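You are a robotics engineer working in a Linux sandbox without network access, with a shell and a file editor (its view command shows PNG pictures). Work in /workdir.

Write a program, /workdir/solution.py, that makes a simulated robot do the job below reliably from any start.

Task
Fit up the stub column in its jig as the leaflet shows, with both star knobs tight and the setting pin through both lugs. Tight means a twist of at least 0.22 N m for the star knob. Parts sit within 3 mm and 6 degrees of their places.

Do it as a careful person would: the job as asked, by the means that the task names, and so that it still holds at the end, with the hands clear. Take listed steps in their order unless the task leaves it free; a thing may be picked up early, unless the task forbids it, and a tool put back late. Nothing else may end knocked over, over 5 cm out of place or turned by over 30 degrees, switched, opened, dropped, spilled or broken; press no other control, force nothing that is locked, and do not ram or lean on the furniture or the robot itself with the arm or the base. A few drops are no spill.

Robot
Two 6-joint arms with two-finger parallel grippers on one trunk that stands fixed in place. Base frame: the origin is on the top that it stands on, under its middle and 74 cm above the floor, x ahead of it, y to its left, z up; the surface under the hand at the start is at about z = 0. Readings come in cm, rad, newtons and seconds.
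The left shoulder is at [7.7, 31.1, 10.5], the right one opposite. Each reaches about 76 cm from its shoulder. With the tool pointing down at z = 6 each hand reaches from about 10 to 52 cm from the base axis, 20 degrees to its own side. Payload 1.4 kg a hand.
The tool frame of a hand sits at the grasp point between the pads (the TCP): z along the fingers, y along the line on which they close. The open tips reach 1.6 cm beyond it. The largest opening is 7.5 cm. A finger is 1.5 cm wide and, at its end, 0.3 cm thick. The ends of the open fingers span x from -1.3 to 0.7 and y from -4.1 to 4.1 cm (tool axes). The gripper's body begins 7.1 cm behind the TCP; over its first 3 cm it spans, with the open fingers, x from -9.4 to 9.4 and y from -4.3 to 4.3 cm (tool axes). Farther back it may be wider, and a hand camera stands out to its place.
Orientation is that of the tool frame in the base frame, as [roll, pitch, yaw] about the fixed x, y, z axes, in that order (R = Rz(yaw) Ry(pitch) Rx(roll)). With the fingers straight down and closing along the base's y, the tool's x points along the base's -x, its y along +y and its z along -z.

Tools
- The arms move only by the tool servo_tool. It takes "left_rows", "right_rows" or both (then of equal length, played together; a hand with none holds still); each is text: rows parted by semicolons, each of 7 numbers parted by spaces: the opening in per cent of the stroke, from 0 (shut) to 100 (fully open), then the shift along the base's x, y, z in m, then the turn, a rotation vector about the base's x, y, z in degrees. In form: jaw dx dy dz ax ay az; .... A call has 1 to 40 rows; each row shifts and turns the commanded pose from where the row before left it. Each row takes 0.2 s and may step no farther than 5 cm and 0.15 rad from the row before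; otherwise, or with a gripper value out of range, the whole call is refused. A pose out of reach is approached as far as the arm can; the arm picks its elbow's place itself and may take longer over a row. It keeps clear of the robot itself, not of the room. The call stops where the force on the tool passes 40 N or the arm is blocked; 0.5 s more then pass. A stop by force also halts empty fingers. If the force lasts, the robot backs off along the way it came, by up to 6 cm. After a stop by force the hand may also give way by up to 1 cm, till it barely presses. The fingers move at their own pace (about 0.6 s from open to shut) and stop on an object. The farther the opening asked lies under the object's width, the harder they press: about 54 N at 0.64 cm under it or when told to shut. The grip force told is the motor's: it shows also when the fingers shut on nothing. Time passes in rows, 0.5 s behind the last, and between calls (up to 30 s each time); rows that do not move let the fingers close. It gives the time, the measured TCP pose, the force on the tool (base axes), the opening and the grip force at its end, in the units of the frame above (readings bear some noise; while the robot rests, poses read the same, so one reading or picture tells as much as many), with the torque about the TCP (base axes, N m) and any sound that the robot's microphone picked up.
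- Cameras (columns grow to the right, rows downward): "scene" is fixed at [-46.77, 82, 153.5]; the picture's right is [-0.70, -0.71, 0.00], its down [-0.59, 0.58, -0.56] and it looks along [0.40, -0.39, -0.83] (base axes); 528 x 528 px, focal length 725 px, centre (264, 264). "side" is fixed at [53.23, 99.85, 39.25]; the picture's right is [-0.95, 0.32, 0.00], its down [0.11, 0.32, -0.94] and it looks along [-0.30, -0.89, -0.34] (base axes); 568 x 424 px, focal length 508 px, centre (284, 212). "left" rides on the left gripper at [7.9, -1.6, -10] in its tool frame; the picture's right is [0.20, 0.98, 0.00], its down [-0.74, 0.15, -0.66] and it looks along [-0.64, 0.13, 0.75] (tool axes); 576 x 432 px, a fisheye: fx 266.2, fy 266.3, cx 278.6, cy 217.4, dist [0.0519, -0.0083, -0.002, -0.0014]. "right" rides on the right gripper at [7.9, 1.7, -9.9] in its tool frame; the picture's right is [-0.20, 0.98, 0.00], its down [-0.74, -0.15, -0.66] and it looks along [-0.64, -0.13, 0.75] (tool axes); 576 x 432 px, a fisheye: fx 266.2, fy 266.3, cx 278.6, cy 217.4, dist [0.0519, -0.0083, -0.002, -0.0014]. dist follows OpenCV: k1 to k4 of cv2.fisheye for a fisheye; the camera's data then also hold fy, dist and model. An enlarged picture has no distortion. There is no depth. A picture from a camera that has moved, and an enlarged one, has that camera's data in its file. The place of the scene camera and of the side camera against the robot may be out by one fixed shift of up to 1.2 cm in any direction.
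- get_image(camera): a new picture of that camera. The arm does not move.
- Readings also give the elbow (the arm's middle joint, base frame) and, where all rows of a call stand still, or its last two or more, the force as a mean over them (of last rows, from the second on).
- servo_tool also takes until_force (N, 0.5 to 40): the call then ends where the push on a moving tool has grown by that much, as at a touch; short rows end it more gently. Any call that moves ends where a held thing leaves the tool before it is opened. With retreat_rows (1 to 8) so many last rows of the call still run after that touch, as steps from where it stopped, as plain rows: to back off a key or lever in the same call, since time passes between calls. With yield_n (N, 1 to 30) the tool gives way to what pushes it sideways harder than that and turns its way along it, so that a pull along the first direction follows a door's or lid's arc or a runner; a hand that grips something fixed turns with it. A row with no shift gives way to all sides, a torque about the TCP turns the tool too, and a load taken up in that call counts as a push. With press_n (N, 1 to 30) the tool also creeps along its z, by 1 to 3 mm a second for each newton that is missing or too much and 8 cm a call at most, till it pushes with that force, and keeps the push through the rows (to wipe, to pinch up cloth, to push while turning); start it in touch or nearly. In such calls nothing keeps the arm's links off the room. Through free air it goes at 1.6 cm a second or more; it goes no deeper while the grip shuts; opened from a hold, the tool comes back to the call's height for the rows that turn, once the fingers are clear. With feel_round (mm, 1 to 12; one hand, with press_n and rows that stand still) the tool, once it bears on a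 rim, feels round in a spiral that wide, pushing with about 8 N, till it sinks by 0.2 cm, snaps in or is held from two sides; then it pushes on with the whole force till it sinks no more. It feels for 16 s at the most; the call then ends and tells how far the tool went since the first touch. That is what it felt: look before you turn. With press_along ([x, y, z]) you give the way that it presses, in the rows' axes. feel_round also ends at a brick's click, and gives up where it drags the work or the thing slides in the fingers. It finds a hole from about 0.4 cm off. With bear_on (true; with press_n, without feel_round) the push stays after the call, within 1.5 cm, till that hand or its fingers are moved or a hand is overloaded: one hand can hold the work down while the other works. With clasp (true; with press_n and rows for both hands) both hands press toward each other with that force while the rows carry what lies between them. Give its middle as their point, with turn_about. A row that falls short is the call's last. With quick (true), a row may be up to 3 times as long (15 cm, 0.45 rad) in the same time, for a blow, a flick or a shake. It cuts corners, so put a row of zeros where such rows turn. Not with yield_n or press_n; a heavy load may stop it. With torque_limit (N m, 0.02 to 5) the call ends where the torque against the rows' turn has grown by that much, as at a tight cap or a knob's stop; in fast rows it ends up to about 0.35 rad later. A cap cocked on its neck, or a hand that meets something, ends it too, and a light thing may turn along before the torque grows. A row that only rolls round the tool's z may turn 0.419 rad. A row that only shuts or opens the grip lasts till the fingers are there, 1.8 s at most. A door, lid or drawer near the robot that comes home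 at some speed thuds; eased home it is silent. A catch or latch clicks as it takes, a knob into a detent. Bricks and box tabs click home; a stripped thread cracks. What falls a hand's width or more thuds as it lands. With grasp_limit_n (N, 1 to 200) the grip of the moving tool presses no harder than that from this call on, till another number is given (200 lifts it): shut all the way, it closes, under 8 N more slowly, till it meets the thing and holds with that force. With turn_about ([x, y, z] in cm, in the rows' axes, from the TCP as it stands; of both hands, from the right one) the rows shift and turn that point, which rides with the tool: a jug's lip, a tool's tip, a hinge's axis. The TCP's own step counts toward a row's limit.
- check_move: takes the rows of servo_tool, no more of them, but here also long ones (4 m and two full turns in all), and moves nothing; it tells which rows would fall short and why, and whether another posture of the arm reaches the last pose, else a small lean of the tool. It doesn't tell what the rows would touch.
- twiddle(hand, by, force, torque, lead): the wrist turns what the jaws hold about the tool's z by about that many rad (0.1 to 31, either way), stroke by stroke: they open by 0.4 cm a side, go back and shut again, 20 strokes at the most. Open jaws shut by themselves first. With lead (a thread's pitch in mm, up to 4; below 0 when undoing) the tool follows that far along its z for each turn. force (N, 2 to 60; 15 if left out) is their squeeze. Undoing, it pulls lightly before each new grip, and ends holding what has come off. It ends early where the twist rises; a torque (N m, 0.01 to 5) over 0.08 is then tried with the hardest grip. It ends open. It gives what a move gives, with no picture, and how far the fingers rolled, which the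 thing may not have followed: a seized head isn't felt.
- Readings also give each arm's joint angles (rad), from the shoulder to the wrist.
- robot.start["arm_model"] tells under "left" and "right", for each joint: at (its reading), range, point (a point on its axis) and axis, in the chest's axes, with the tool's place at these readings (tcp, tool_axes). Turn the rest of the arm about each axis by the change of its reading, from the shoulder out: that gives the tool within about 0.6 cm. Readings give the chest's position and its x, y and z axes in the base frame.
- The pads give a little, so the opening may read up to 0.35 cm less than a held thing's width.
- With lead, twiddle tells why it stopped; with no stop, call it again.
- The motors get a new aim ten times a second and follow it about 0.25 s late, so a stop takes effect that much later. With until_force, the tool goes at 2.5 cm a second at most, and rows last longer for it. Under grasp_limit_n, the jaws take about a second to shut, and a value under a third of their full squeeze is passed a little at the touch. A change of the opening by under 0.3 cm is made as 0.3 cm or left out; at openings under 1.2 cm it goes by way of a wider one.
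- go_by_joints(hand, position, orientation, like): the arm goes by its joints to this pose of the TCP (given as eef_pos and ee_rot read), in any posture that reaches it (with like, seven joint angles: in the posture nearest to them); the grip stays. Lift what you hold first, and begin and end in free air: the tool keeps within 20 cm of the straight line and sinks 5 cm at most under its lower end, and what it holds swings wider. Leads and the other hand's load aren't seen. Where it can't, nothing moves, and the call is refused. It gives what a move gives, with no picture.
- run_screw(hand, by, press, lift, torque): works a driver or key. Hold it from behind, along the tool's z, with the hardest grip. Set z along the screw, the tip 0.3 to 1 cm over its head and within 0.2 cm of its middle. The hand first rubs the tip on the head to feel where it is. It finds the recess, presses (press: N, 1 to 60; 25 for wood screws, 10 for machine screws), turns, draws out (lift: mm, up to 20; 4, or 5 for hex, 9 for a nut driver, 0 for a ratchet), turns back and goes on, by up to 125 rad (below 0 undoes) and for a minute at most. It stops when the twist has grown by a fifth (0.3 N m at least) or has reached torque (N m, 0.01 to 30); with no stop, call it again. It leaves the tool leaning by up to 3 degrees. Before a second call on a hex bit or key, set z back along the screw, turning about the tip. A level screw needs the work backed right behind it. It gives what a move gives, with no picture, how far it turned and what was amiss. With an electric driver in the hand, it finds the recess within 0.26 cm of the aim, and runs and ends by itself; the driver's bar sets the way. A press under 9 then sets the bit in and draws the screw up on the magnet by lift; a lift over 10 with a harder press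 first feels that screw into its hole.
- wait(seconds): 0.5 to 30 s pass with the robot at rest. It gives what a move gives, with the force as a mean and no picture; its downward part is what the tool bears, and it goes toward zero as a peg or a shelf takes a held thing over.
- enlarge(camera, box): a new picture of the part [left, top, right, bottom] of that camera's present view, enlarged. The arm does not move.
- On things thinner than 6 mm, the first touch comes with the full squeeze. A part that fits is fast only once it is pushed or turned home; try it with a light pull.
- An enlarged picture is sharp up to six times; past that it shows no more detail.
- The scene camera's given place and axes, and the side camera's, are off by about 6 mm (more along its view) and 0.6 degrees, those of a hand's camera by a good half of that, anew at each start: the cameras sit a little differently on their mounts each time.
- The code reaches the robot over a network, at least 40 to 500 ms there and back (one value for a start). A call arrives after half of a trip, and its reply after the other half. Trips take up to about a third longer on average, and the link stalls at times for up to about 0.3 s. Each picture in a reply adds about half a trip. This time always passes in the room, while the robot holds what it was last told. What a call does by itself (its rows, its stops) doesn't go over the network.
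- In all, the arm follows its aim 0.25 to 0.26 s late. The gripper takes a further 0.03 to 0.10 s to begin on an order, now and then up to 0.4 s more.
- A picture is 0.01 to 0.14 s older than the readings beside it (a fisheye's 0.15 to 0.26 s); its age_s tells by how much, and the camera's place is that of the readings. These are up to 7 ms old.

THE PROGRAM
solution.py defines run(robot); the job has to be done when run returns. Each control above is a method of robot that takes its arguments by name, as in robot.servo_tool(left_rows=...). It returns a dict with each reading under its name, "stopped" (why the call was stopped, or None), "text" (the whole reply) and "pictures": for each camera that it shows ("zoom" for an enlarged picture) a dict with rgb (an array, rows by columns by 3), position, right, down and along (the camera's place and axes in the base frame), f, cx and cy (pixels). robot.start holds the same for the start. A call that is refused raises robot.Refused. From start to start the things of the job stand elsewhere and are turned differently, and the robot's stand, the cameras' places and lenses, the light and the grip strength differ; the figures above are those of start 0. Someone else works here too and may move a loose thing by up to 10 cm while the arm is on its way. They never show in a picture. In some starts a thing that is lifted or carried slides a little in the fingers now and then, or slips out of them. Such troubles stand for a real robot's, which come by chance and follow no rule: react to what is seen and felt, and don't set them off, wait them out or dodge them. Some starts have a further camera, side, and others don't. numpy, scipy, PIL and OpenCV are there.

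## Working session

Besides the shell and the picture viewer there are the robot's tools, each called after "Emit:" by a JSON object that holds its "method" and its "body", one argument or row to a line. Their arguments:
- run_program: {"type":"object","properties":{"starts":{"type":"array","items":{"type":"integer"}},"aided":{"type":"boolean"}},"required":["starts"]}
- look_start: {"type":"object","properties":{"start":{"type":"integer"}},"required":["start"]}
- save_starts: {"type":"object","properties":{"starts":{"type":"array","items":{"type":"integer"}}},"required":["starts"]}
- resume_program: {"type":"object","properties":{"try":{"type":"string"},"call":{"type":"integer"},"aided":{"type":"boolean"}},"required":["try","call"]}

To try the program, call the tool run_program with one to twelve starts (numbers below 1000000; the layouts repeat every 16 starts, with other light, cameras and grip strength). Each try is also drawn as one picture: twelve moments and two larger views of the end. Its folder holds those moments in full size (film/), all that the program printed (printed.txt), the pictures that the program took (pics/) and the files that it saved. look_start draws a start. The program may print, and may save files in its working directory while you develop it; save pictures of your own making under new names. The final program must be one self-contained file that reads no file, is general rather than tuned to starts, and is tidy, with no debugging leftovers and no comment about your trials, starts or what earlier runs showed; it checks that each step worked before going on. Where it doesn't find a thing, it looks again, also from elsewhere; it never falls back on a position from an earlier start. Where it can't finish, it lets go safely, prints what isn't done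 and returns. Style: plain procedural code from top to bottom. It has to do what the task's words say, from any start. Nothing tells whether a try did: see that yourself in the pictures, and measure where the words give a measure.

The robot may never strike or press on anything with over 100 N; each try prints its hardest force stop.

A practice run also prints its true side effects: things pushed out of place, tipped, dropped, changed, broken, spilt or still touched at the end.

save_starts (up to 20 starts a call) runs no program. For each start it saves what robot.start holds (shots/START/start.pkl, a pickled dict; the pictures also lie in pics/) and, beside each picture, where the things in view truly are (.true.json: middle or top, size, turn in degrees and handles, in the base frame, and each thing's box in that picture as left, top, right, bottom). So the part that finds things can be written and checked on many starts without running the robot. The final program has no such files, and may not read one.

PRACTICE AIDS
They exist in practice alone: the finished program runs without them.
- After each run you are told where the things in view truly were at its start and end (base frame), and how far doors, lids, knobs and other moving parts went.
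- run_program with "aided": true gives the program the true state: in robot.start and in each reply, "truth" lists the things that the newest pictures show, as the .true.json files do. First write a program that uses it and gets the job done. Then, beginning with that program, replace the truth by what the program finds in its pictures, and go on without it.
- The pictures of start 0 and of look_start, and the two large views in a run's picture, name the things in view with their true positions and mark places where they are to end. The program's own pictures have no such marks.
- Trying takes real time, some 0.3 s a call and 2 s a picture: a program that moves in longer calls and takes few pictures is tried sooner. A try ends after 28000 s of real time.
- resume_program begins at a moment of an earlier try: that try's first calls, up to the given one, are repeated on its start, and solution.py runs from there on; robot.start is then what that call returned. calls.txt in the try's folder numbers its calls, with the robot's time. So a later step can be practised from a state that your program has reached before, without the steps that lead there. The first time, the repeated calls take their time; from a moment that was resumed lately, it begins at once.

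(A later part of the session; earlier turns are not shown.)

```bash
cd /workdir && cat dev/handle.py dev/devtools.py
```

```text
from plan import *

# ---------------------------------------------------------------- close looks

LOOSE = doubt(0.6, 0.6, yaw=3)
SEATED = doubt(0.04, 0.04, 0.01, 0.3, 0.3, 0.6)
UNSEATED = doubt(0.2, 0.2, 0.2, 3, 3, 3)
GRIPPED = doubt(0.06, 0.04, 0.06, 0.7, 1, 0.7)
SLIPPED = doubt(0.5, 0.05, 0.5, 2, 10, 2)


def in_own_frame(at, root):
    """A doubt about the parent's origin and axes, as it is in the frame of a child at that pose."""
    back = at[:3, :3].T
    return np.block([[back, back @ np.cross(at[:3, 3], np.eye(3))], [np.zeros((3, 3)), back]]) @ root


def corners_of(things, name):
    return apply(placed(things, name), things[name]['mesh']['edges'][:, 0])


def attach(things, name, parent):
    things[name]['at'] = inverse(placed(things, parent)) @ placed(things, name)
    things[name]['parent'] = parent


def turn_tabs(scene, picture):
    """Turns the post by a right angle if its tabs show better that way."""
    poses, scores = [local(scene['post']) @ turn('z', a) for a in (0, 90)], []
    for M in poses:
        seen = outline(dict(scene, post=dict(scene['post'], at=M, root=None)), picture, 'camera', 3)
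        rows = (seen['owner'] == 'post') & (seen['own'][:, 2] > 10.1)
        offsets, strengths = edges_near(picture, seen['pixels'][rows], seen['normals'][rows], 3) if rows.any() else np.zeros((2, 1, 1))
        scores.append((strengths * np.exp(-0.25 * offsets ** 2)).max(1).mean())
    note('post tabs', np.array(scores))
    scene['post'].update(at=poses[int(scores[1] > scores[0] + 0.05)], u=np.zeros(6))


def second_try(scene, views, name, root, judged):
    """Searches afresh for one node of a poor fit; gives the scene that shows the judged node better."""
    second = {key: dict(n) for key, n in scene.items()}
    second[name].update(root=root, u=np.zeros(6))
    search(second, name, *views[0])
    if len(views) > 1:
        fit(second, views[:1], (3, 2))
        second[name].update(at=local(second[name]), root=root / 3, u=np.zeros(6))
        search(second, name, *views[1], blurs=(12, 7, 4, 2), count=600)
        second[name].update(at=local(second[name]), root=root, u=np.zeros(6))
    fit(second, views, (6, 4, 2), 6)
    note('AGAIN', name, judged, share(scene[judged]), share(second[judged]))
    return second if share(second[judged]) > share(scene[judged]) + 0.03 else scene


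def look(cell, hand, focus, points=None, unsure=None, rough=False):
    """Fits the hand, its load and what stands with the focus to new pictures; gives the share of the focus's edges
    that were found, or None where it is out of sight. An enlarged picture is added round the points, if there are any."""
    things, arm, tool = cell['things'], cell[hand], tool_now(cell, hand)
    tops = {name: lineage(things, name)[-1] for name in things if name not in SIDE}
    anchor, near = tops[focus], {}
    for name, top in tops.items():
        if top in (hand, anchor):
            near[name] = dict(things[name], root=None)
        elif top not in SIDE and np.linalg.norm(things[top]['at'][:2, 3] - tool[:2, 3]) < 22:
            near[name] = dict(things[name], root=None, traced=False)
    held = [name for name in near if tops[name] == hand]
    scene = scene_of(cell, hand, tool, cell['now'][hand + '_grip_width'], near, doubt(0.3, 0.3, 0.3, 0.7, 0.7, 0.7))
    if anchor in (hand, 'jig'):
        lost, wide = hand, doubt(0.7, 0.7, 0.5, 1, 1, 1.5)
    else:
        lost, wide = anchor, doubt(1, 1, yaw={'knob': 12, 'holder': 2, 'rest': 2}.get(kind_of(anchor), 5))
        scene[lost]['root'] = LOOSE
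    views = [(wide_picture(cell, hand), 'camera')]
    if rough and anchor != hand:
        scene[lost]['root'] = wide
        search(scene, lost, *views[0], count=1000)
    fit(scene, views, (7, 4))
    for name in near:
        if near[name]['traced'] and tops[name] != name:
            scene[name]['root'] = in_own_frame(near[name]['at'], GRIPPED) if name in held else (unsure or {}).get(name, SEATED)
    fit(scene, views, (3, 2))
    if points is not None:
        points = apply(placed(scene, focus) @ inverse(placed(things, focus)), points)
        views.append((close_picture(cell, hand, apply(inverse(placed(scene, 'camera')), points)), 'camera'))
        fit(scene, views, (9, 5, 3, 2), 6)
        if focus == anchor == 'post':
            turn_tabs(scene, views[1][0])
    if anchor != hand and scene[focus]['expected'] > 40 and share(scene[focus]) < 0.5:
        scene = second_try(scene, views, lost, wide, focus)
    for name in held:
        if scene[name]['expected'] > 40 and share(scene[name]) < 0.55:
            scene = second_try(scene, views, name, in_own_frame(near[name]['at'], SLIPPED), name)
    note('look', snap(scene, views, focus), focus, ' '.join(f"{n[:3]}{n[-1]}={share(scene[n]):.2f}/{scene[n]['expected']:.0f}" for n in near if n in (focus, anchor, *held)),
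         'hand', np.array(step_between(tool, placed(scene, hand))) * (1, 1, 1, 57.3, 57.3, 57.3))
    found = [name for name in near if share(scene[name]) > 0.38]
    if any(tops[name] == anchor != hand for name in found):
        arm['drift'] = np.eye(4)
        arm['drift'] = from_twist(step_between(tool_now(cell, hand), placed(scene, hand)))
        things[hand]['at'] = placed(scene, hand)
        found.append(anchor)
    for name in dict.fromkeys(found):
        if name == focus or name in held:
            note('   moved', name, to_twist(inverse(things[name]['at']) @ local(scene[name])) * (1, 1, 1, 57.3, 57.3, 57.3))
        things[name]['at'] = local(scene[name])
    return share(scene[focus]) if scene[focus]['expected'] > 25 else None


def inspect(cell, name, unsure=None, sides=None):
    """Goes to look at a thing from near by; gives the share of its edges that were found."""
    hand = view(cell, corners_of(cell['things'], name).mean(0), 21, sides=sides)
    if hand is None:
        return 0.0
    look(cell, hand, lineage(cell['things'], name)[-1], rough=True)
    return look(cell, hand, name, corners_of(cell['things'], name), unsure or {name: UNSEATED}) or 0.0


def seek(cell, name):
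    """Finds a thing that may not be where it was: it, or the tray under it, may have been moved."""
    things = cell['things']
    if things[name]['parent'] not in SIDE and inspect(cell, name) > 0.45:
        return
    moved = things[name]['parent'] if things[name]['parent'] in LOADS else name
    x, y, _ = placed(things, moved)[:3, 3]
    for part in [part for part in things if moved in lineage(things, part)]:
        del things[part]
    cell['unseen'], first = [block(x, y, 30, 30, 0, 11)], len(cell['views'])
    for dx, dy in ((0, 0), (-10, 0), (5, 14), (5, -14), (14, 0), (-12, 18), (-12, -18)):
        if view(cell, (x + dx, y + dy, 0), 32) and locate(cell, moved, cell['views'][first:]):
            cell['unseen'] = []
            if moved == 'post':
                inspect(cell, 'post')
            return
    raise Trouble(f'the {name} was not found')


# ---------------------------------------------------------------- picking up

def hover(cell, hand, tools):
    """Goes through free air to the first of these poses that the arm takes with ease, or else to the last."""
    balls, blocks = load_balls(cell, hand), obstacles(cell, hand)
    choices = [joints_for(cell[hand], tool) for tool in tools]
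    easy = (q for q in choices if leeway(cell[hand], q) > 0.05 and clearance(cell, hand, q, balls, blocks)[0] > 0.9)
    travel(cell, hand, next(easy, choices[-1]))


def reach_for(cell, name, hand, g, way, unsure=None):
    """Brings the open fingers round a thing, by sight."""
    things = cell['things']

    def tool(out):
        return placed(things, name) @ way['alike'] @ g['tool'] @ out

    def seen(rough):
        found = look(cell, hand, name, corners_of(things, name), unsure, rough)
        if found is not None and found < 0.38:
            raise Trouble(f'the {name} is not where it was')

    park(cell, other(hand))
    cell[hand]['jaw'] = g['opening']
    hover(cell, hand, [shift(z=more) @ tool(way['exit']) for more in (2.5, 1.2, 0)])
    seen(True)
    if not ways_at(cell, name, things[name], {0: (hand, dict(g, slack=0.15))}, [way['alike']]):
        raise Trouble(f'the {name} cannot be taken that way')
    for out, within in ((way['exit'], 0.2), (np.eye(4), 0.12)):
        for tries in range(4):
            far, turned = miss(cell, hand, tool(out))
            note('  miss', far, turned)
            if far < within * (1 + tries / 2) and turned < 1.5 + tries / 2:
                break
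            if far > 0.8 or turned > 4:
                glide(cell, hand, tool(out))
            settle(cell, hand, tool(out), within)
            seen(False)
        else:
            if miss(cell, hand, tool(out))[0] > 0.5:
                raise Trouble(f'the {hand} hand does not get to the {name}')


def grasp(cell, name, hand, g, way):
    """Shuts the fingers on a thing and sees how it lies between them."""
    things = cell['things']
    width = open_to(cell, hand, 0)
    note('  shut', width)
    if abs(width - g['width']) > 0.3:
        raise Trouble(f'the {name} was not gripped')
    things[name].update(at=things[name]['at'] @ way['alike'], grip=g)
    look(cell, hand, name, corners_of(things, name), {name: doubt(0.05, 0.1, 0.02, 1, 0.5, 1.5)})
    attach(things, name, hand)


def pick(cell, name, plan):
    """Takes a thing by the planned grip and lifts it clear."""
    things, hand, g = cell['things'], plan['hand'], plan['grip']
    note('PICK', name, hand, 'lean', g['lean'], 'cost', plan['cost'], 't', cell['now']['time'])
    place = dict(things[name])
    reach_for(cell, name, hand, g, plan['from'])
    grasp(cell, name, hand, g, plan['from'])
    clear = lifted(kind_of(name), place, placed(things, name), 0.5) @ inverse(things[name]['at'])
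    if name != 'pin' or place['parent'] != 'head':
        rise(cell, hand, 1.2, 5)
    glide(cell, hand, clear, 0.7)
    settle(cell, hand, clear, 0.5, tries=2)
    found = look(cell, hand, name, corners_of(things, name))
    if not still_held(cell, name) or found is not None and found < 0.38:
        raise Trouble(f'the {name} was not lifted')


def still_held(cell, name):
    thing = cell['things'][name]
    return thing['parent'] in SIDE and abs(cell['now'][thing['parent'] + '_grip_width'] - thing['grip']['width']) < 0.35


# ---------------------------------------------------------------- setting down
# For each kind: how far over its place it first meets something, how it is tilted to go in, and what is looked at.

MEETS = {'sole': 1.7, 'strap': 2.0, 'knob': 1.05, 'post': 0.6, 'gusset': 0.56, 'head': 0.6, 'lug': 0.56}
TILTS = {'post': (0.0, 2.5, 2.5, 1.5, 1.5), 'gusset': (-0.56, 0.9, 0.3, 4, 3), 'head': (0.0, 2.5, 1.0, 3, 2), 'lug': (-0.56, 1.1, 0.3, 4, 3)}
SIGHT = {'sole': (5.5, 5.5, 2.5), 'strap': (3.5, 1.5, 3), 'knob': (2.2, 2.2, 3.5), 'post': (5, 5, 3), 'gusset': (3, 2.5, 4),
         'head': (4.7, 2.8, 1.5), 'lug': (3, 2.5, 4), 'pin': (5, 2.5, 2)}


def goal_of(cell, plan):
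    return where(cell, plan['place']) @ plan['to']['alike']


def off_goal(cell, name, plan):
    """The twist from the planned pose to the held thing."""
    return to_twist(inverse(goal_of(cell, plan)) @ placed(cell['things'], name))


def holding_at(cell, name, plan, M):
    """The tool pose that holds the thing at M from its planned pose."""
    return goal_of(cell, plan) @ M @ inverse(cell['things'][name]['at'])


def look_at_place(cell, name, plan, rough=False):
    """Looks at the held thing and at the place that it goes to."""
    if not still_held(cell, name):
        raise Trouble(f'the {name} slipped out')
    x, y, z = SIGHT[kind_of(name)]
    points = apply(goal_of(cell, plan), list(itertools.product((-x, x), (-y, y), (-0.5, z))))
    base = plan['place']['parent']
    for afresh in (rough, True):
        found = look(cell, plan['hand'], base or name, None if rough and base else points, rough=afresh)
        if found is None or found > 0.3:
            return
    raise Trouble(f'the {base or name} was not seen')


def carry(cell, name, plan):
    """Takes the held thing through free air to just short of its place."""
    M, back = goal_of(cell, plan), inverse(cell['things'][name]['at'])
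    hover(cell, plan['hand'], [lifted(kind_of(name), plan['place'], M, more) @ back for more in (2, 1, 0)])
    look_at_place(cell, name, plan, rough=True)
    ways = ways_at(cell, name, plan['place'], {0: present_hold(cell, name)}, [plan['to']['alike']])
    if not ways:
        raise Trouble(f'the {name} has shifted too far in the fingers')
    plan['to'] = ways[0]


def line_up(cell, name, plan, M, within, point=(0, 0, 0)):
    """Brings the held thing, by sight, to M from its planned pose."""
    hand, things = plan['hand'], cell['things']
    if miss(cell, hand, holding_at(cell, name, plan, M))[0] > 0.8:
        glide(cell, hand, holding_at(cell, name, plan, M), 0.7)
    for _ in range(4):
        settle(cell, hand, holding_at(cell, name, plan, M), 0.7 * within, apply(things[name]['at'], point))
        look_at_place(cell, name, plan)
        far, turned = miss(cell, hand, holding_at(cell, name, plan, M), apply(things[name]['at'], point))
        note('  lined', far, turned, off_goal(cell, name, plan) * (1, 1, 1, 57.3, 57.3, 57.3))
        if far < within and turned < 0.9:
            return


def tilted(key, level):
    return shift(*key[:3]) @ shift(z=level) @ turn('xy', key[3:]) @ shift(z=-level)


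def lead(cell, name, plan, keys, level=0.0):
    """Leads the held thing through poses, each x, y, z, roll and pitch about a point at that level."""
    keys = np.array(keys, float)
    path = np.vstack([np.linspace(a, b, 4 + int(2 * np.abs(b - a)[:3].max()), endpoint=False) for a, b in zip(keys, keys[1:])] + [keys[-1]])
    return sweep(cell, plan['hand'], [holding_at(cell, name, plan, tilted(key, level)) for key in path])


def seat(cell, name, plan, attempt):
    """One try at setting the held thing into its place. A close fit goes in tilted: its lowest corner is set
    inside the hole and drawn into the hole's corner, and the thing is righted as it sinks."""
    kind, hand = kind_of(name), plan['hand']
    meets = MEETS[kind]
    if kind in TILTS:
        level, length, width, roll, pitch = TILTS[kind]
        a, b = 1 if kind == 'gusset' else (-1) ** (attempt // 2), (-1) ** attempt
        x, y, dip = -0.1 * a, -0.13 * b, length * sine(pitch) + width * sine(roll)
        keys = [(x, y, meets + dip + 0.25, -roll * b, pitch * a), (x, y, meets + dip - 0.3, -roll * b, pitch * a),
                (0.45 * a, 0.5 * b, meets + dip - 0.5, -roll * b, pitch * a), (0.05 * a, 0.05 * b, -0.3, 0, 0)]
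    else:
        level, keys = 0.0, [(0, 0, meets + 0.3, 0, 0), (0, 0, -0.3, 0, 0)]
    line_up(cell, name, plan, tilted(keys[0], level), 0.12, (0, 0, level))
    lead(cell, name, plan, keys, level)
    note('  seat', attempt, off_goal(cell, name, plan) * (1, 1, 1, 57.3, 57.3, 57.3), cell['now'][hand + '_wrist_force'])
    depth = 0.3
    if off_goal(cell, name, plan)[2] > 0.15:
        depth = 0.7
        stir = [(0.35 * a, 0.35 * b, -0.6, b, -a) for a, b in ((1, 0), (0, 1), (-1, 0), (0, -1))]
        lead(cell, name, plan, [(0, 0, -0.3, 0, 0)] + stir + [(0, 0, -0.7, 0, 0)], level)
    look_at_place(cell, name, plan)
    height = off_goal(cell, name, plan)[2]
    note('  seat seen', off_goal(cell, name, plan) * (1, 1, 1, 57.3, 57.3, 57.3))
    rise(cell, hand, depth - 0.15 if height < 0.22 else depth + meets + 0.5)
    return height < 0.22


def stand(cell, name, plan):
    """Lowers the held thing till the bench stops it."""
    hand = plan['hand']
    line_up(cell, name, plan, shift(z=0.9), 0.25)
    top = tool_now(cell, hand)[2, 3]
    for depth in np.arange(0.6, 3, 0.3):
        rise(cell, hand, -0.3 if depth > 0.7 else -0.6)
        lag = depth - top + tool_now(cell, hand)[2, 3]
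        note('  stand', depth, lag, off_goal(cell, name, plan) * (1, 1, 1, 57.3, 57.3, 57.3))
        if lag > 0.45 and depth - lag > 0.3:
            rise(cell, hand, 0.2)
            return
    raise Trouble(f'the {name} did not meet the bench')


def let_go(cell, name, plan, raised=0.0):
    """Opens the fingers, draws them away and makes sure that the thing is seen in its place."""
    things, hand, place = cell['things'], plan['hand'], plan['place']
    at = place['at'] @ plan['to']['alike'] @ shift(z=raised)
    away = placed(things, place['parent']) @ at @ inverse(things[name]['at']) @ plan['to']['exit']
    open_to(cell, hand, plan['grip']['opening'])
    things[name].update(parent=place['parent'], at=at)
    glide(cell, hand, away, 0.7)
    found = look(cell, hand, name, corners_of(things, name), {name: UNSEATED}, rough=not place['parent'])
    if found is None or found < 0.45:
        found = inspect(cell, name, sides=sides_of(things, name))
    off = to_twist(inverse(at) @ things[name]['at'])
    note('IN PLACE', name, found, off * (1, 1, 1, 57.3, 57.3, 57.3))
    slack = 2.5 if 'strokes' in place or name == 'pin' else 1
    if found < 0.4 or place['parent'] and (np.linalg.norm(off[:3]) > 0.25 * slack or np.linalg.norm(off[3:]) > 0.08 * slack):
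        raise Trouble(f'the {name} is not in its place')


def sides_of(things, name):
    """The directions from which a thing's two broad sides are seen, well from above."""
    return np.array([(0, a * 0.7, 0.7) for a in BOTH]) @ turn('z', yaw_of(placed(things, name)))[:3, :3].T


# ---------------------------------------------------------------- the knobs

ON_STUD = doubt(0.03, 0.03, 0.15, 0.3, 0.3, 6)


def twist(cell, hand, axis, degrees, **options):
    """Turns the tool clockwise, as seen from above, about an upright axis through this point."""
    tool, about = tool_now(cell, hand), pose(axis)
    return sweep(cell, hand, [about @ turn('z', -a) @ inverse(about) @ tool for a in degrees * eased(int(abs(degrees) / 5) + 3)], **options)


def start_thread(cell, name, plan):
    """Sets the knob on its stud and turns it under a light push until a pull no longer lifts it."""
    hand, axis, stroke = plan['hand'], goal_of(cell, plan)[:3, 3], plan['to']['stroke']
    for _ in range(6):
        line_up(cell, name, plan, shift(z=MEETS['knob'] + 0.3), 0.1)
        rise(cell, hand, -1.1)
        twist(cell, hand, axis, stroke)
        low = tool_now(cell, hand)[2, 3]
        rise(cell, hand, 1.5)
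        note('  thread', off_goal(cell, name, plan), tool_now(cell, hand)[2, 3] - low)
        if tool_now(cell, hand)[2, 3] - low < 0.35:
            rise(cell, hand, -0.8)
            plan['to']['alike'] = plan['to']['alike'] @ turn('z', -stroke)
            return
        rise(cell, hand, 0.8)
        twist(cell, hand, axis, -stroke)
    raise Trouble(f'the {name} did not take its thread')


def tighten(cell, hand, axis):
    """Turns on by small steps until the twist is about twice the one asked; tells whether it got there."""
    for _ in range(8):
        twist(cell, hand, axis, 3)
        note('  torque', cell['now'][hand + '_moment'][2], yaw_of(tool_now(cell, hand)))
        if cell['now'][hand + '_moment'][2] > 0.52:
            twist(cell, hand, axis, -1.5)
            return True
    return False


def run_down(cell, name, goal, hand, g, way):
    """Runs a knob down its stud stroke by stroke and tightens it."""
    things, start = cell['things'], where(cell, goal) @ way['alike']
    axis, g = start[:3, 3], dict(g, opening=STROKE)

    def new_grip():
        """Takes the knob's first pair of hollows after the stroke's start; gives how far after it they lie."""
        knob = placed(things, name)
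        late = (yaw_of(start) - yaw_of(knob) + 12) % 60 - 12
        things[name].update(parent='jig', at=inverse(placed(things, 'jig')) @ flat(*axis[:2], knob[2, 3], yaw_of(start) - late))
        return max(late, 0)

    late = new_grip()
    reach_for(cell, name, hand, g, dict(way, alike=np.eye(4)), {name: ON_STUD})
    for _ in range(50):
        height = placed(things, name)[2, 3] - axis[2]
        width = open_to(cell, hand, 0)
        attach(things, name, hand)
        stopped = twist(cell, hand, axis, way['stroke'] - late, torque_limit=0.3)
        note('  stroke', way['stroke'] - late, height, width, cell['now'][hand + '_moment'], stopped)
        tight = stopped and height < 0.3 and tighten(cell, hand, axis)
        away, yaw = tool_now(cell, hand) @ way['exit'], yaw_of(placed(things, name))
        late = new_grip()
        open_to(cell, hand, STROKE)
        if tight:
            glide(cell, hand, away)
            return
        twist(cell, hand, axis, wrap(yaw - yaw_of(placed(things, name)) + 90) - 90)
        settle(cell, hand, placed(things, name) @ g['tool'], 0.3)
        if (look(cell, hand, name, unsure={name: ON_STUD}, rough=True) or 0) < 0.35:
            raise Trouble(f'the {name} is not seen on its stud')
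        settle(cell, hand, placed(things, name) @ g['tool'], 0.15)
    raise Trouble(f'the {name} does not come tight')


def screw_down(cell, name, goal):
    """Tightens a knob that sits on its thread, with the hand that does it best."""
    holds = holds_of(GRIPS['knob'])
    ways = ways_at(cell, name, dict(goal, strokes=(180, 120, 60)), holds)
    for k in 2 * sorted(ways, key=lambda k: ways[k]['cost'])[:2]:
        note('SCREW', name, holds[k][0], holds[k][1]['lean'], ways[k]['stroke'], ways[k]['cost'])
        try:
            run_down(cell, name, goal, *holds[k], ways[k])
            return
        except Trouble as trouble:
            note('TROUBLE', trouble)
            back_off(cell, holds[k][0], STROKE)
            attach(cell['things'], name, 'jig')
    raise Trouble(f'the {name} is not tight')


# ---------------------------------------------------------------- the pin

def thread_pin(cell, name, plan):
    """Leads the pin through both lugs, with a look after each step."""
    hand = plan['hand']
    line_up(cell, name, plan, shift(-6.9), 0.1, (4, 0, 0))
    for reach in (-5.6, -4.4, -3.3, -2.3, -1.2, 0.2):
        glide(cell, hand, holding_at(cell, name, plan, shift(reach)), 0.4)
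        settle(cell, hand, holding_at(cell, name, plan, shift(reach)), 0.08, tries=2)
        look_at_place(cell, name, plan)
        note('  pin', reach, off_goal(cell, name, plan) * (1, 1, 1, 57.3, 57.3, 57.3))
    line_up(cell, name, plan, np.eye(4), 0.1)


def true_up(cell):
    things = cell['things']
    unsure = {'lug 1': doubt(0.04, 0.04, 0.03, 6, 0.5, 1), 'lug 2': doubt(0.04, 0.04, 0.03, 6, 0.5, 1), 'pin': doubt(0.4, 0.05, 0.05, 0, 1, 1)}
    found = inspect(cell, 'pin', unsure, sides_of(things, 'pin'))
    note('TRUE', found, *[(n, things[n]['at'][:3, 3], np.degrees(things[n]['at'][1, 2])) for n in unsure])


# ---------------------------------------------------------------- the job

def back_off(cell, hand, opening):
    """Opens a hand and draws it up and back."""
    open_to(cell, hand, opening)
    glide(cell, hand, shift(z=2.5) @ tool_now(cell, hand) @ shift(z=-2.5))


def recover(cell, name, plan):
    """Gets clear after a mishap, and finds the thing again unless it is still in the fingers."""
    hand, place = plan['hand'], plan['place']
    if not still_held(cell, name):
        back_off(cell, hand, plan['grip']['opening'])
        seek(cell, name)
    elif np.linalg.norm(off_goal(cell, name, plan)[:3]) < 8:
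        glide(cell, hand, lifted(kind_of(name), place, goal_of(cell, plan), 0.5) @ inverse(cell['things'][name]['at']), 0.7)


def bring(cell, name, goal, stops):
    """Gets a thing to its goal from wherever it is, and begins afresh after a mishap."""
    for _ in range(12):
        plan = choose(cell, name, goal, stops)
        if plan['cost'] == np.inf:
            raise Trouble(f'no hand can bring the {name} to its place')
        place = plan['place']
        try:
            if not still_held(cell, name):
                pick(cell, name, plan)
            carry(cell, name, plan)
            cell['plan'] = plan, name
            checkpoint(cell, 'carried ' + name)
            if place['parent'] is None:
                stand(cell, name, plan)
            elif 'strokes' in place:
                start_thread(cell, name, plan)
            elif name == 'pin':
                thread_pin(cell, name, plan)
            elif not any(seat(cell, name, plan, attempt) for attempt in range(8)):
                raise Trouble(f'the {name} did not go into its place')
            let_go(cell, name, plan, 0.95 * ('strokes' in place))
            note('DONE', name, 't', cell['now']['time'])
            if place is goal:
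                return
        except Trouble as trouble:
            note('TROUBLE', trouble, cell['now']['stopped'], cell['now']['text'][-300:] if cell['now']['stopped'] else '')
            cell['plan'] = plan, name
            checkpoint(cell, f"trouble {len(cell['failures'])}")
            cell['failures'].append((name, plan['hand'], plan['grip']['lean']))
            recover(cell, name, plan)
    raise Trouble(f'the {name} could not be brought to its place')


def fit_up(cell):
    """Does the leaflet's steps in their order; among like parts, the hardest place comes first."""
    for kind, goals in GOALS.items():
        goals = [goal for k, goal in enumerate(goals) if (kind, k) not in cell['done'].values()]
        while goals:
            names = [name for name in cell['things'] if kind_of(name) == kind and name not in cell['done']]
            if kind == 'post':
                seek(cell, 'post')
            costs = [{name: choose(cell, name, goal)['cost'] for name in names} for goal in goals]
            k = int(np.argmax([min(cost.values()) for cost in costs]))
            goal, costs = goals.pop(k), costs[k]
            stops = goals if kind == 'gusset' else []
            if min(costs.values()) > 9:
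                costs = {name: choose(cell, name, goal, stops)['cost'] for name in names}
            name = min(costs, key=costs.get)
            bring(cell, name, goal, stops)
            if kind == 'knob':
                screw_down(cell, name, goal)
            cell['done'][name] = kind, [g is goal for g in GOALS[kind]].index(True)
            checkpoint(cell, name)
    true_up(cell)
    for hand in SIDE:
        park(cell, hand)
# dev only: call counting, checkpoints, overlays
import pickle, copy, os, glob, cv2, numpy as np
class Counted:
    def __init__(self, robot, calls=0):
        self._r, self.calls, self.start, self.Refused = robot, calls, robot.start, robot.Refused
    def __getattr__(self, name):
        f = getattr(self._r, name)
        def call(**kw):
            self.calls += 1
            return f(**kw)
        return call
def slim(picture):
    return {k: v for k, v in picture.items() if k not in ('gradients', 'maps')}
def checkpoint(cell, label):
    c = {k: v for k, v in cell.items() if k != 'robot'}
    c['views'] = [dict({k: v for k, v in s.items() if k != 'colours'}, picture=slim(s['picture'])) for s in cell['views']]
    c['now'] = {k: v for k, v in cell['now'].items() if k != 'pictures'}
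    c['calls'] = cell['robot'].calls
    pickle.dump(c, open(f'cell_{label}.pkl'.replace(' ', ''), 'wb'))
    with open('log.txt', 'a') as f: print('== checkpoint', label, 'call', c['calls'], 'time', cell['now']['time'], file=f)
def restore(robot, path):
    cell = pickle.load(open(path, 'rb'))
    cell['robot'] = Counted(robot, cell['calls'])
    from parts import MESH
    for n, t in cell['things'].items():
        if t['mesh'] is not None: t['mesh'] = MESH[n.split()[0]]
    return cell
```

Emit:
{"method": "run_program", "body": {
  "starts": [111,113,114]
}}

```text
start 111: the program ran to its end; ended at 2035 s after 1123 calls; force stops 0; side effects: none; picture: runs/028_start111/film.png
truly, at the start (base frame, cm): sole plate middle [26.5, 39.7, 2.3], turned -90.0 degrees; slotted head plate middle [39.5, 39.6, 2.3], turned -90.0 degrees; square post middle [56.7, 53.1, 5.3], turned -98.0 degrees; stiffener gusset middle [38.3, -7.2, 4.7], turned 150.0 degrees; stiffener gusset middle [35.8, -11.6, 4.7], turned 150.0 degrees; stiffener gusset middle [33.3, -15.9, 4.7], turned 150.0 degrees; stiffener gusset middle [30.8, -20.2, 4.7], turned 150.0 degrees; fork lug middle [45.6, -11.5, 3.9], turned 150.0 degrees; fork lug middle [43.1, -15.8, 3.9], turned 150.0 degrees; setting pin middle [39.1, -22.7, 3.4], turned -120.0 degrees; clamp strap middle [11.1, 48.0, 0.5], turned -112.0 degrees; clamp strap middle [33.1, 64.7, 0.5], turned -115.0 degrees; star knob middle [45.3, 11.6, 1.2], turned 75.0 degrees; star knob middle [19.4, -14.6, 1.2], turned 102.0 degrees; plate rest middle [31.8, 39.7, 1.0], turned -90.0 degrees; gusset holder middle [38.1, -15.8, 1.6], turned -120.0 degrees
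truly, at the end (base frame, cm): sole plate middle [32.0, 15.0, 2.3], turned -90.0 degrees; slotted head plate middle [32.0, 15.1, 12.3], turned 90.0 degrees; square post middle [32.0, 15.0, 7.3], turned -90.0 degrees; stiffener gusset middle [32.0, 19.5, 5.3], turned 91.0 degrees; stiffener gusset middle [36.5, 15.0, 5.3], turned 0.0 degrees; stiffener gusset middle [27.5, 15.0, 5.3], turned -179.0 degrees; stiffener gusset middle [32.0, 10.5, 5.3], turned -90.0 degrees; fork lug middle [30.9, 15.1, 14.5], turned -90.0 degrees; fork lug middle [46.3, 15.4, 0.3], turned -93.0 degrees; setting pin middle [33.2, 15.2, 14.1], turned -89.0 degrees; clamp strap middle [36.5, 24.0, 3.1], turned 90.0 degrees; clamp strap middle [27.4, 5.9, 3.1], turned 90.0 degrees; star knob middle [27.5, 6.0, 4.8], turned -55.0 degrees; star knob middle [36.5, 24.0, 4.8], turned 100.0 degrees; gusset holder middle [38.1, -15.9, 1.6], turned -120.0 degrees; plate rest middle [31.8, 39.7, 1.0], turned -90.0 degrees
FAIL KeyError('pin')

start 113: the program ran to its end; ended at 2294 s after 1092 calls; force stops 0; side effects: col pin is still touched; picture: runs/028_start113/film.png
truly, at the start (base frame, cm): sole plate middle [29.9, 23.7, 2.3], turned -89.0 degrees; slotted head plate middle [42.9, 23.9, 2.3], turned -89.0 degrees; square post middle [58.9, 42.2, 5.3], turned -131.0 degrees; stiffener gusset middle [24.6, -22.3, 4.7], turned -170.0 degrees; stiffener gusset middle [25.5, -27.3, 4.7], turned -170.0 degrees; stiffener gusset middle [26.4, -32.2, 4.7], turned -170.0 degrees; stiffener gusset middle [27.3, -37.1, 4.7], turned -170.0 degrees; fork lug middle [32.9, -20.8, 3.9], turned -170.0 degrees; fork lug middle [33.8, -25.7, 3.9], turned -170.0 degrees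; setting pin middle [35.2, -33.6, 3.4], turned -80.0 degrees; clamp strap middle [15.5, 8.7, 0.5], turned -14.0 degrees; clamp strap middle [18.1, 36.0, 0.5], turned -118.0 degrees; star knob middle [51.6, -37.0, 1.2], turned 91.0 degrees; star knob middle [49.5, -26.9, 1.2], turned 109.0 degrees; plate rest middle [35.2, 23.8, 1.0], turned -89.0 degrees; gusset holder middle [30.0, -29.0, 1.6], turned -80.0 degrees
truly, at the end (base frame, cm): sole plate middle [32.0, 0.0, 2.3], turned -90.0 degrees; slotted head plate middle [32.0, 0.0, 12.3], turned -90.0 degrees; square post middle [32.0, 0.0, 7.3], turned 90.0 degrees; stiffener gusset middle [32.0, -4.5, 5.3], turned -90.0 degrees; stiffener gusset middle [32.0, 4.5, 5.3], turned 90.0 degrees; stiffener gusset middle [27.5, 0.0, 5.3], turned 180.0 degrees; stiffener gusset middle [36.4, 0.0, 5.3], turned 0.0 degrees; fork lug middle [30.4, -0.1, 14.5], turned -90.0 degrees; fork lug middle [33.6, 0.0, 14.5], turned -90.0 degrees; setting pin middle [35.2, -33.7, 5.8], turned -79.0 degrees; clamp strap middle [36.5, 9.1, 3.1], turned -90.0 degrees; clamp strap middle [27.4, -9.0, 3.1], turned 90.0 degrees; star knob middle [36.5, 9.0, 4.8], turned 23.0 degrees; star knob middle [27.5, -9.0, 4.8], turned 90.0 degrees; gusset holder middle [30.0, -29.0, 1.6], turned -80.0 degrees; plate rest middle [35.2, 23.8, 1.0], turned -89.0 degrees
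FAIL Trouble('the pin could not be brought to its place')

start 114: the program ran to its end; ended at 1564 s after 749 calls; force stops 0; side effects: col gusset0 is still touched; picture: runs/028_start114/film.png
truly, at the start (base frame, cm): sole plate middle [32.9, 51.1, 2.3], turned -95.0 degrees; slotted head plate middle [45.8, 49.9, 2.3], turned -95.0 degrees; square post middle [17.6, 60.9, 5.3], turned -122.0 degrees; stiffener gusset middle [29.0, 3.5, 4.7], turned 147.0 degrees; stiffener gusset middle [26.3, -0.7, 4.7], turned 147.0 degrees; stiffener gusset middle [23.6, -4.9, 4.7], turned 147.0 degrees; stiffener gusset middle [20.9, -9.1, 4.7], turned 147.0 degrees; fork lug middle [36.1, -1.0, 3.9], turned 147.0 degrees; fork lug middle [33.4, -5.3, 3.9], turned 147.0 degrees; setting pin middle [29.1, -12.0, 3.4], turned -123.0 degrees; clamp strap middle [45.3, 77.4, 0.5], turned -50.0 degrees; clamp strap middle [8.4, 49.5, 0.5], turned 149.0 degrees; star knob middle [48.6, 16.7, 1.2], turned -28.0 degrees; star knob middle [59.4, -3.8, 1.2], turned 134.0 degrees; plate rest middle [38.1, 50.6, 1.0], turned -95.0 degrees; stub column leaflet middle [65.2, 26.3, 13.3], turned -91.0 degrees
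truly, at the end (base frame, cm): sole plate middle [32.0, 25.0, 2.3], turned 180.0 degrees; slotted head plate middle [45.8, 49.9, 2.3], turned -95.0 degrees; square post middle [32.0, 25.0, 7.3], turned 90.0 degrees; stiffener gusset middle [29.1, 3.5, 7.7], turned 147.0 degrees; stiffener gusset middle [26.3, -0.7, 4.7], turned 147.0 degrees; stiffener gusset middle [36.5, 25.0, 5.3], turned 1.0 degrees; stiffener gusset middle [20.9, -9.1, 4.7], turned 147.0 degrees; fork lug middle [36.1, -1.0, 3.9], turned 147.0 degrees; fork lug middle [33.4, -5.3, 3.9], turned 147.0 degrees; setting pin middle [29.1, -12.0, 3.4], turned -123.0 degrees; clamp strap middle [27.4, 16.0, 3.1], turned -90.0 degrees; clamp strap middle [36.6, 34.0, 3.1], turned 90.0 degrees; star knob middle [36.5, 34.0, 4.8], turned -82.0 degrees; star knob middle [27.5, 16.0, 4.8], turned 36.0 degrees; gusset holder middle [28.5, -5.1, 1.6], turned -123.0 degrees; stub column leaflet middle [65.2, 26.3, 13.3], turned -91.0 degrees
FAIL Trouble('the gusset 1 could not be brought to its place')
```

```bash
cd /workdir; cat dev/G; grep -n "TROUBLE\|PICK\|DONE\|SCREW\|TRUE\|checkpoint trouble" runs/028_start114/log.txt | cut -c1-170 | head -60
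```

```text
#!/bin/bash
# G run [n]: brief log
grep -v "moved\|^look\|  miss\|  shut\|lined\|jig view\|^mount\|checkpoint\|^  File\|^    \|^$" /workdir/runs/$1/log.txt | tail -${2:-200} | cut -c1-${3:-130}
28:PICK sole left lean 0 cost 2.4 t 132.5
60:DONE sole t 202.1
62:PICK strap 2 left lean 0 cost 2.42 t 202.1
98:DONE strap 2 t 268.1
100:PICK strap 1 left lean 40 cost 14.23 t 268.1
137:DONE strap 1 t 364.2
138:PICK strap 1 left lean 0 cost 2.53 t 364.2
170:DONE strap 1 t 409.8
172:PICK knob 2 left lean 0 cost 3.34 t 409.8
204:DONE knob 2 t 484.5
205:SCREW knob 2 left 0 180 0.93
256:PICK knob 1 right lean 36 cost 8.68 t 808.6
291:DONE knob 1 t 881.6
292:PICK knob 1 left lean 0 cost 3.35 t 881.6
324:DONE knob 1 t 950.2
325:SCREW knob 1 left 0 180 0.75
382:PICK post left lean 15 cost 1.93 t 1283.1
419:DONE post t 1349.6
421:PICK gusset 3 right lean 45 cost 8.91 t 1349.6
461:TROUBLE the gusset 3 is not in its place None 
462:== checkpoint trouble 0 call 675 time 1441.1
467:PICK gusset 3 left lean 0 cost 4.68 t 1466.5
499:DONE gusset 3 t 1530.8
501:PICK gusset 1 left lean 38 cost 8.21 t 1530.8
517:TROUBLE the left arm has no clear way None 
518:== checkpoint trouble 1 call 749 time 1562.6
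519:TROUBLE the left arm has no clear way None 
520:== checkpoint trouble 2 call 749 time 1562.6
521:TROUBLE the left arm has no clear way None 
522:== checkpoint trouble 3 call 749 time 1562.6
523:TROUBLE the left arm has no clear way None 
524:== checkpoint trouble 4 call 749 time 1562.6
525:TROUBLE the left arm has no clear way None 
526:== checkpoint trouble 5 call 749 time 1562.6
527:TROUBLE the left arm has no clear way None 
528:== checkpoint trouble 6 call 749 time 1562.6
529:TROUBLE the left arm has no clear way None 
530:== checkpoint trouble 7 call 749 time 1562.6
531:TROUBLE the left arm has no clear way None 
532:== checkpoint trouble 8 call 749 time 1562.6
533:TROUBLE the left arm has no clear way None 
534:== checkpoint trouble 9 call 749 time 1562.6
535:TROUBLE the left arm has no clear way None 
536:== checkpoint trouble 10 call 749 time 1562.6
537:TROUBLE the left arm has no clear way None 
538:== checkpoint trouble 11 call 749 time 1562.6
539:TROUBLE the left arm has no clear way None 
540:== checkpoint trouble 12 call 749 time 1562.6
```

```bash
cd /workdir && grep -n "TROUBLE\|PICK\|SCREW\|TRUE\|checkpoint trouble" runs/028_start113/log.txt | cut -c1-150 | head -70; echo; grep -n "TROUBLE\|PICK\|SCREW\|TRUE\|checkpoint trouble" runs/028_start111/log.txt | cut -c1-150 | head -70
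```

```text
27:PICK sole left lean 0 cost 2.55 t 134.0
61:PICK strap 1 left lean 0 cost 2.74 t 200.9
95:PICK strap 2 left lean 12 cost 4.48 t 256.9
137:PICK knob 1 right lean 24 cost 7.55 t 330.8
176:PICK knob 1 left lean 0 cost 3.81 t 408.3
205:SCREW knob 1 left 0 180 0.86
256:PICK knob 2 right lean 0 cost 3.32 t 834.6
296:SCREW knob 2 right 0 180 1.21
352:PICK post left lean 30 cost 2.31 t 1293.6
407:PICK gusset 4 right lean 38 cost 13.57 t 1404.8
436:PICK gusset 4 left lean 7 cost 8.05 t 1473.1
471:PICK gusset 2 right lean -12 cost 9.58 t 1549.0
500:PICK gusset 2 left lean 45 cost 2.26 t 1611.0
543:PICK gusset 3 right lean 0 cost 6.96 t 1688.1
576:PICK gusset 3 right lean 45 cost 2.84 t 1766.1
620:PICK gusset 1 right lean 0 cost 7.61 t 1849.3
653:PICK gusset 1 right lean 45 cost 3.65 t 1909.7
694:PICK head left lean 24 cost 3.06 t 1988.5
741:PICK lug 2 right lean 30 cost 2.6 t 2079.3
801:PICK lug 1 right lean 30 cost 2.65 t 2200.4
840:PICK pin right lean 45 cost 2.89 t 2266.4
856:TROUBLE the right arm has no clear way None 
857:== checkpoint trouble 0 call 1092 time 2292.6
858:TROUBLE the right arm has no clear way None 
859:== checkpoint trouble 1 call 1092 time 2292.6
860:TROUBLE the right arm has no clear way None 
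861:== checkpoint trouble 2 call 1092 time 2292.6
862:TROUBLE the right arm has no clear way None 
863:== checkpoint trouble 3 call 1092 time 2292.6
864:TROUBLE the right arm has no clear way None 
865:== checkpoint trouble 4 call 1092 time 2292.6
866:TROUBLE the right arm has no clear way None 
867:== checkpoint trouble 5 call 1092 time 2292.6
868:TROUBLE the right arm has no clear way None 
869:== checkpoint trouble 6 call 1092 time 2292.6
870:TROUBLE the right arm has no clear way None 
871:== checkpoint trouble 7 call 1092 time 2292.6
872:TROUBLE the right arm has no clear way None 
873:== checkpoint trouble 8 call 1092 time 2292.6
874:TROUBLE the right arm has no clear way None 
875:== checkpoint trouble 9 call 1092 time 2292.6
876:TROUBLE the right arm has no clear way None 
877:== checkpoint trouble 10 call 1092 time 2292.6
878:TROUBLE the right arm has no clear way None 
879:== checkpoint trouble 11 call 1092 time 2292.6

28:PICK sole left lean 0 cost 2.43 t 135.4
66:PICK strap 2 left lean 0 cost 2.63 t 205.6
100:PICK strap 1 left lean 12 cost 2.61 t 249.1
134:PICK knob 1 left lean 0 cost 3.53 t 298.3
174:SCREW knob 1 left 0 180 1.12
229:PICK knob 2 left lean 0 cost 4.48 t 702.5
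269:SCREW knob 2 left 0 120 1.83
346:PICK post left lean 45 cost 2.47 t 1155.8
394:PICK gusset 2 left lean 45 cost 7.3 t 1232.8
430:PICK gusset 2 left lean 0 cost 4.92 t 1301.4
461:PICK gusset 1 left lean 45 cost 2.37 t 1362.0
499:PICK gusset 4 right lean 45 cost 2.29 t 1429.4
540:PICK gusset 3 left lean 45 cost 2.02 t 1496.2
581:PICK head left lean 12 cost 2.85 t 1582.5
619:PICK lug 2 right lean 45 cost 3.16 t 1644.1
665:PICK lug 1 right lean 45 cost 3.49 t 1717.7
740:PICK pin left lean 45 cost 2.48 t 1851.1
823:TROUBLE the pin is not in its place None 
824:== checkpoint trouble 0 call 1114 time 2019.2
```

```bash
cd /workdir && sed -n 660,830p runs/028_start111/log.txt | grep -v "^   moved\|  miss" | cut -c1-150
```

```text
look 174 lug 2 jigg=0.77/106 lug2=0.66/341 hand [ 0.12  0.18  0.12 -0.11  0.1  -0.1 ]
IN PLACE lug 2 0.66 [-0.09 -0.    0.18 -0.26 -2.42 -0.03]
DONE lug 2 t 1717.7
== checkpoint lug 2 call 899 time 1717.7
PICK lug 1 right lean 45 cost 3.49 t 1717.7
look 175 lug 1 holr=0.73/233 lug1=0.59/286 hand [ 0.01  0.02 -0.01  0.29 -0.58 -0.01]
look 176 lug 1 holr=0.72/252 lug1=0.66/330 hand [-0.01 -0.02  0.01  0.13  0.2   0.01]
look 177 lug 1 holr=0.72/335 lug1=0.67/354 hand [-0.01 -0.05  0.09  0.17 -0.    0.03]
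look 178 lug 1 holr=0.74/336 lug1=0.65/396 hand [ 0.02 -0.01  0.   -0.03 -0.03  0.01]
  shut 0.57
look 179 lug 1 holr=0.72/337 lug1=0.65/304 hand [ 0.   -0.   -0.01  0.05  0.07  0.01]
look 180 lug 1 lug1=0.75/337 hand [0. 0. 0. 0. 0. 0.]
look 181 head jigg=0.79/74 head=0.63/161 lug1=0.62/73 hand [-0.3  -0.06 -0.1  -1.   -0.35  0.07]
== checkpoint carried lug 1 call 924 time 1755.0
look 182 head jigg=0.91/106 head=0.64/442 lug1=0.71/252 hand [-0.12 -0.07 -0.11 -0.04  0.2   0.22]
  lined 0.22 0.56 [-0.14  0.08  0.78 -3.76  2.58 -0.18]
look 183 head jigg=0.85/114 head=0.70/452 lug1=0.66/235 hand [ 0.03  0.02  0.06 -0.07 -0.02  0.18]
  lined 0.12 0.14 [ 0.02 -0.13  0.96 -4.1   2.97  0.2 ]
  seat 0 [ 0.2  -0.14  0.6  -1.03 -0.34 -0.18] [0.6, 1.4, 3.0]
look 184 head jigg=0.82/122 head=0.64/459 lug1=0.67/243 hand [-0.01 -0.12  0.03  0.4  -0.11 -0.29]
  seat seen [ 0.5  -0.22  0.65 -1.46 -2.03  0.79]
look 185 head jigg=0.77/164 head=0.65/456 lug1=0.70/241 hand [-0.05  0.25 -0.06 -0.43  0.02  0.15]
  lined 0.2 0.46 [0.09 0.13 0.78 4.25 3.33 0.09]
look 186 head jigg=0.77/161 head=0.66/452 lug1=0.71/241 hand [-0.06  0.08 -0.01  0.04  0.03  0.07]
  lined 0.11 0.46 [-0.06  0.19  0.91  4.27  3.35  0.03]
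  seat 1 [ 0.44 -0.23  0.63 -0.31 -1.96  0.41] [0.7, 0.6, 1.1]
look 187 head jigg=0.89/107 head=0.61/451 lug1=0.65/251 hand [ 0.06 -0.3   0.03  0.4  -0.03 -0.12]
  seat seen [-0.04 -0.29  0.66 -1.11 -2.18  0.01]
look 188 head jigg=0.91/101 head=0.65/452 lug1=0.64/248 hand [ 0.1  -0.12 -0.07 -0.02  0.07 -0.1 ]
  lined 0.16 0.22 [-0.07 -0.12  0.84 -4.1  -2.82 -0.17]
look 189 head jigg=0.92/98 head=0.66/464 lug1=0.64/243 hand [-0.04  0.    0.01  0.04 -0.01  0.05]
  lined 0.19 0.12 [ 0.15  0.07  0.84 -4.   -3.01  0.01]
look 190 head jigg=0.93/100 head=0.66/456 lug1=0.63/241 hand [-0.18  0.07  0.    0.03  0.03  0.22]
  lined 0.17 0.12 [ 0.17  0.05  0.92 -3.97 -3.09 -0.03]
look 191 head jigg=0.91/101 head=0.66/461 lug1=0.63/241 hand [ 0.02 -0.01  0.02  0.03 -0.02 -0.1 ]
  lined 0.11 0.2 [ 0.02 -0.16  0.95 -4.01 -2.8  -0.07]
  seat 2 [-0.09  0.06  0.03 -0.83 -0.24 -0.  ] [-2.6, -3.1, -0.3]
look 192 head jigg=0.92/110 head=0.64/447 lug1=0.73/235 hand [ 0.    0.07  0.05  0.02 -0.13  0.01]
  seat seen [ 0.05  0.03  0.06 -1.1   0.08  0.03]
look 193 lug 1 jigg=0.89/78 lug1=0.70/322 hand [-0.01  0.09  0.02 -0.02 -0.05  0.  ]
IN PLACE lug 1 0.7 [0.05 0.02 0.05 0.25 0.   0.24]
DONE lug 1 t 1851.1
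== checkpoint lug 1 call 993 time 1851.1
PICK pin left lean 45 cost 2.48 t 1851.1
look 194 pin holr=0.42/890 pinn=0.77/216 hand [ 0.03  0.02 -0.71  1.12 -0.26 -0.05]
look 195 pin holr=0.49/829 pinn=0.78/197 hand [-0.01  0.01 -0.07  0.14 -0.02  0.01]
look 196 pin holr=0.54/557 pinn=0.80/226 hand [-0.03 -0.03  0.04 -0.03  0.04 -0.  ]
look 197 pin holr=0.54/560 pinn=0.80/224 hand [-0.    0.   -0.04 -0.05 -0.04  0.  ]
  shut 1.13
look 198 pin holr=0.54/572 pinn=0.80/144 hand [ 0.    0.    0.    0.04  0.03 -0.01]
look 199 pin pinn=0.76/143 hand [0. 0. 0. 0. 0. 0.]
look 200 head jigg=0.60/283 head=0.57/65 pinn=0.49/20 hand [-0.31 -0.2  -0.24  0.63 -0.73 -0.19]
== checkpoint carried pin call 1023 time 1902.6
look 201 head jigg=0.59/223 head=0.61/211 pinn=0.76/115 hand [0.02 0.01 0.03 0.02 0.04 0.08]
  lined 0.28 1.18 [-7.14 -0.05  0.04  0.26 -0.91 -0.7 ]
look 202 head jigg=0.60/216 head=0.57/217 pinn=0.77/112 hand [-0.06 -0.02  0.02 -0.08 -0.   -0.24]
  lined 0.23 0.76 [-7.06 -0.13  0.06  0.45 -0.61  0.06]
look 203 head jigg=0.63/215 head=0.61/212 pinn=0.78/113 hand [ 0.04  0.06 -0.02  0.05 -0.05  0.09]
  lined 0.04 0.17 [-6.9  -0.03  0.04 -0.01  0.05  0.17]
look 204 head jigg=0.64/191 head=0.63/273 pinn=0.78/107 hand [ 0.01 -0.07  0.06 -0.09  0.12 -0.08]
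  pin -5.6 [-5.48 -0.09  0.13 -0.34 -0.06 -0.56]
look 205 head jigg=0.67/173 head=0.65/274 pinn=0.76/98 hand [-0.02 -0.05  0.    0.08 -0.06  0.02]
  pin -4.4 [-4.32 -0.07  0.13 -0.31 -0.87  0.37]
look 206 head jigg=0.68/142 head=0.61/287 pinn=0.77/90 hand [ 0.02 -0.02  0.   -0.01  0.09 -0.11]
  pin -3.3 [-3.21 -0.02  0.15 -0.19 -0.22  0.11]
look 207 head jigg=0.68/125 head=0.64/286 pinn=0.76/89 hand [ 0.02  0.02  0.01 -0.08 -0.04 -0.09]
  pin -2.3 [-2.23 -0.07  0.06  0.14 -1.45 -0.63]
look 208 head jigg=0.67/105 head=0.66/312 pinn=0.76/78 hand [-0.02 -0.02  0.01  0.01  0.04 -0.04]
  pin -1.2 [-1.15 -0.12  0.09  0.05 -1.87 -0.19]
AGAIN left head 0.11 0.37
look 209 head jigg=0.38/103 head=0.37/324 pinn=0.76/72 hand [-0.76  0.05 -0.5  -0.81 -0.63 -0.61]
  pin 0.2 [-0.38 -0.04 -0.03 -1.19 -1.93 -0.39]
look 210 head jigg=0.49/95 head=0.54/315 pinn=0.81/67 hand [ 0.13 -0.04  0.13  0.89 -1.95  0.02]
  lined 0.33 3.55 [-0.26 -0.02  0.21  0.9  -3.43 -0.06]
AGAIN left head 0.27 0.68
look 211 head jigg=0.66/112 head=0.68/304 pinn=0.80/56 hand [ 0.63 -0.03  0.35 -0.22  2.76  0.65]
  lined 0.87 4.31 [0.86 0.13 0.   0.08 4.23 0.82]
look 212 head jigg=0.64/98 head=0.68/321 pinn=0.77/62 hand [ 0.05  0.08  0.02 -0.08 -0.12 -0.04]
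  lined 0.21 0.45 [ 0.17  0.02  0.11 -0.15 -0.35 -0.24]
look 213 head jigg=0.66/108 head=0.74/309 pinn=0.76/65 hand [ 0.03  0.05 -0.01 -0.03 -0.1   0.16]
  lined 0.11 0.43 [ 0.05 -0.    0.1  -0.2  -0.37 -0.11]
AGAIN left pin 0.07 0.04
look 214 pin jigg=0.69/137 pinn=0.07/104 hand [-0.05  0.01 -0.01  0.25  0.11  0.18]
look 215 jig jigg=0.75/165 hand [-0.23 -0.16  0.03  0.57 -0.6  -0.12]
AGAIN left pin 0.2 0.19
look 216 pin jigg=0.75/288 pinn=0.20/180 hand [ 0.01 -0.05 -0.05  0.09  0.04  0.04]
IN PLACE pin 0.2 [0. 0. 0. 0. 0. 0.]
TROUBLE the pin is not in its place None 
== checkpoint trouble 0 call 1114 time 2019.2
look 217 jig jigg=0.75/266 hand [-0.23 -0.18 -0.05  0.56 -0.67  0.02]
AGAIN left pin 0.25 0.26
look 218 pin jigg=0.68/388 pinn=0.25/148 hand [-0.04 -0.04 -0.1   0.1  -0.07  0.01]
Traceback (most recent call last):
  File "/workdir/dev/handle.py", line 503, in bring
```

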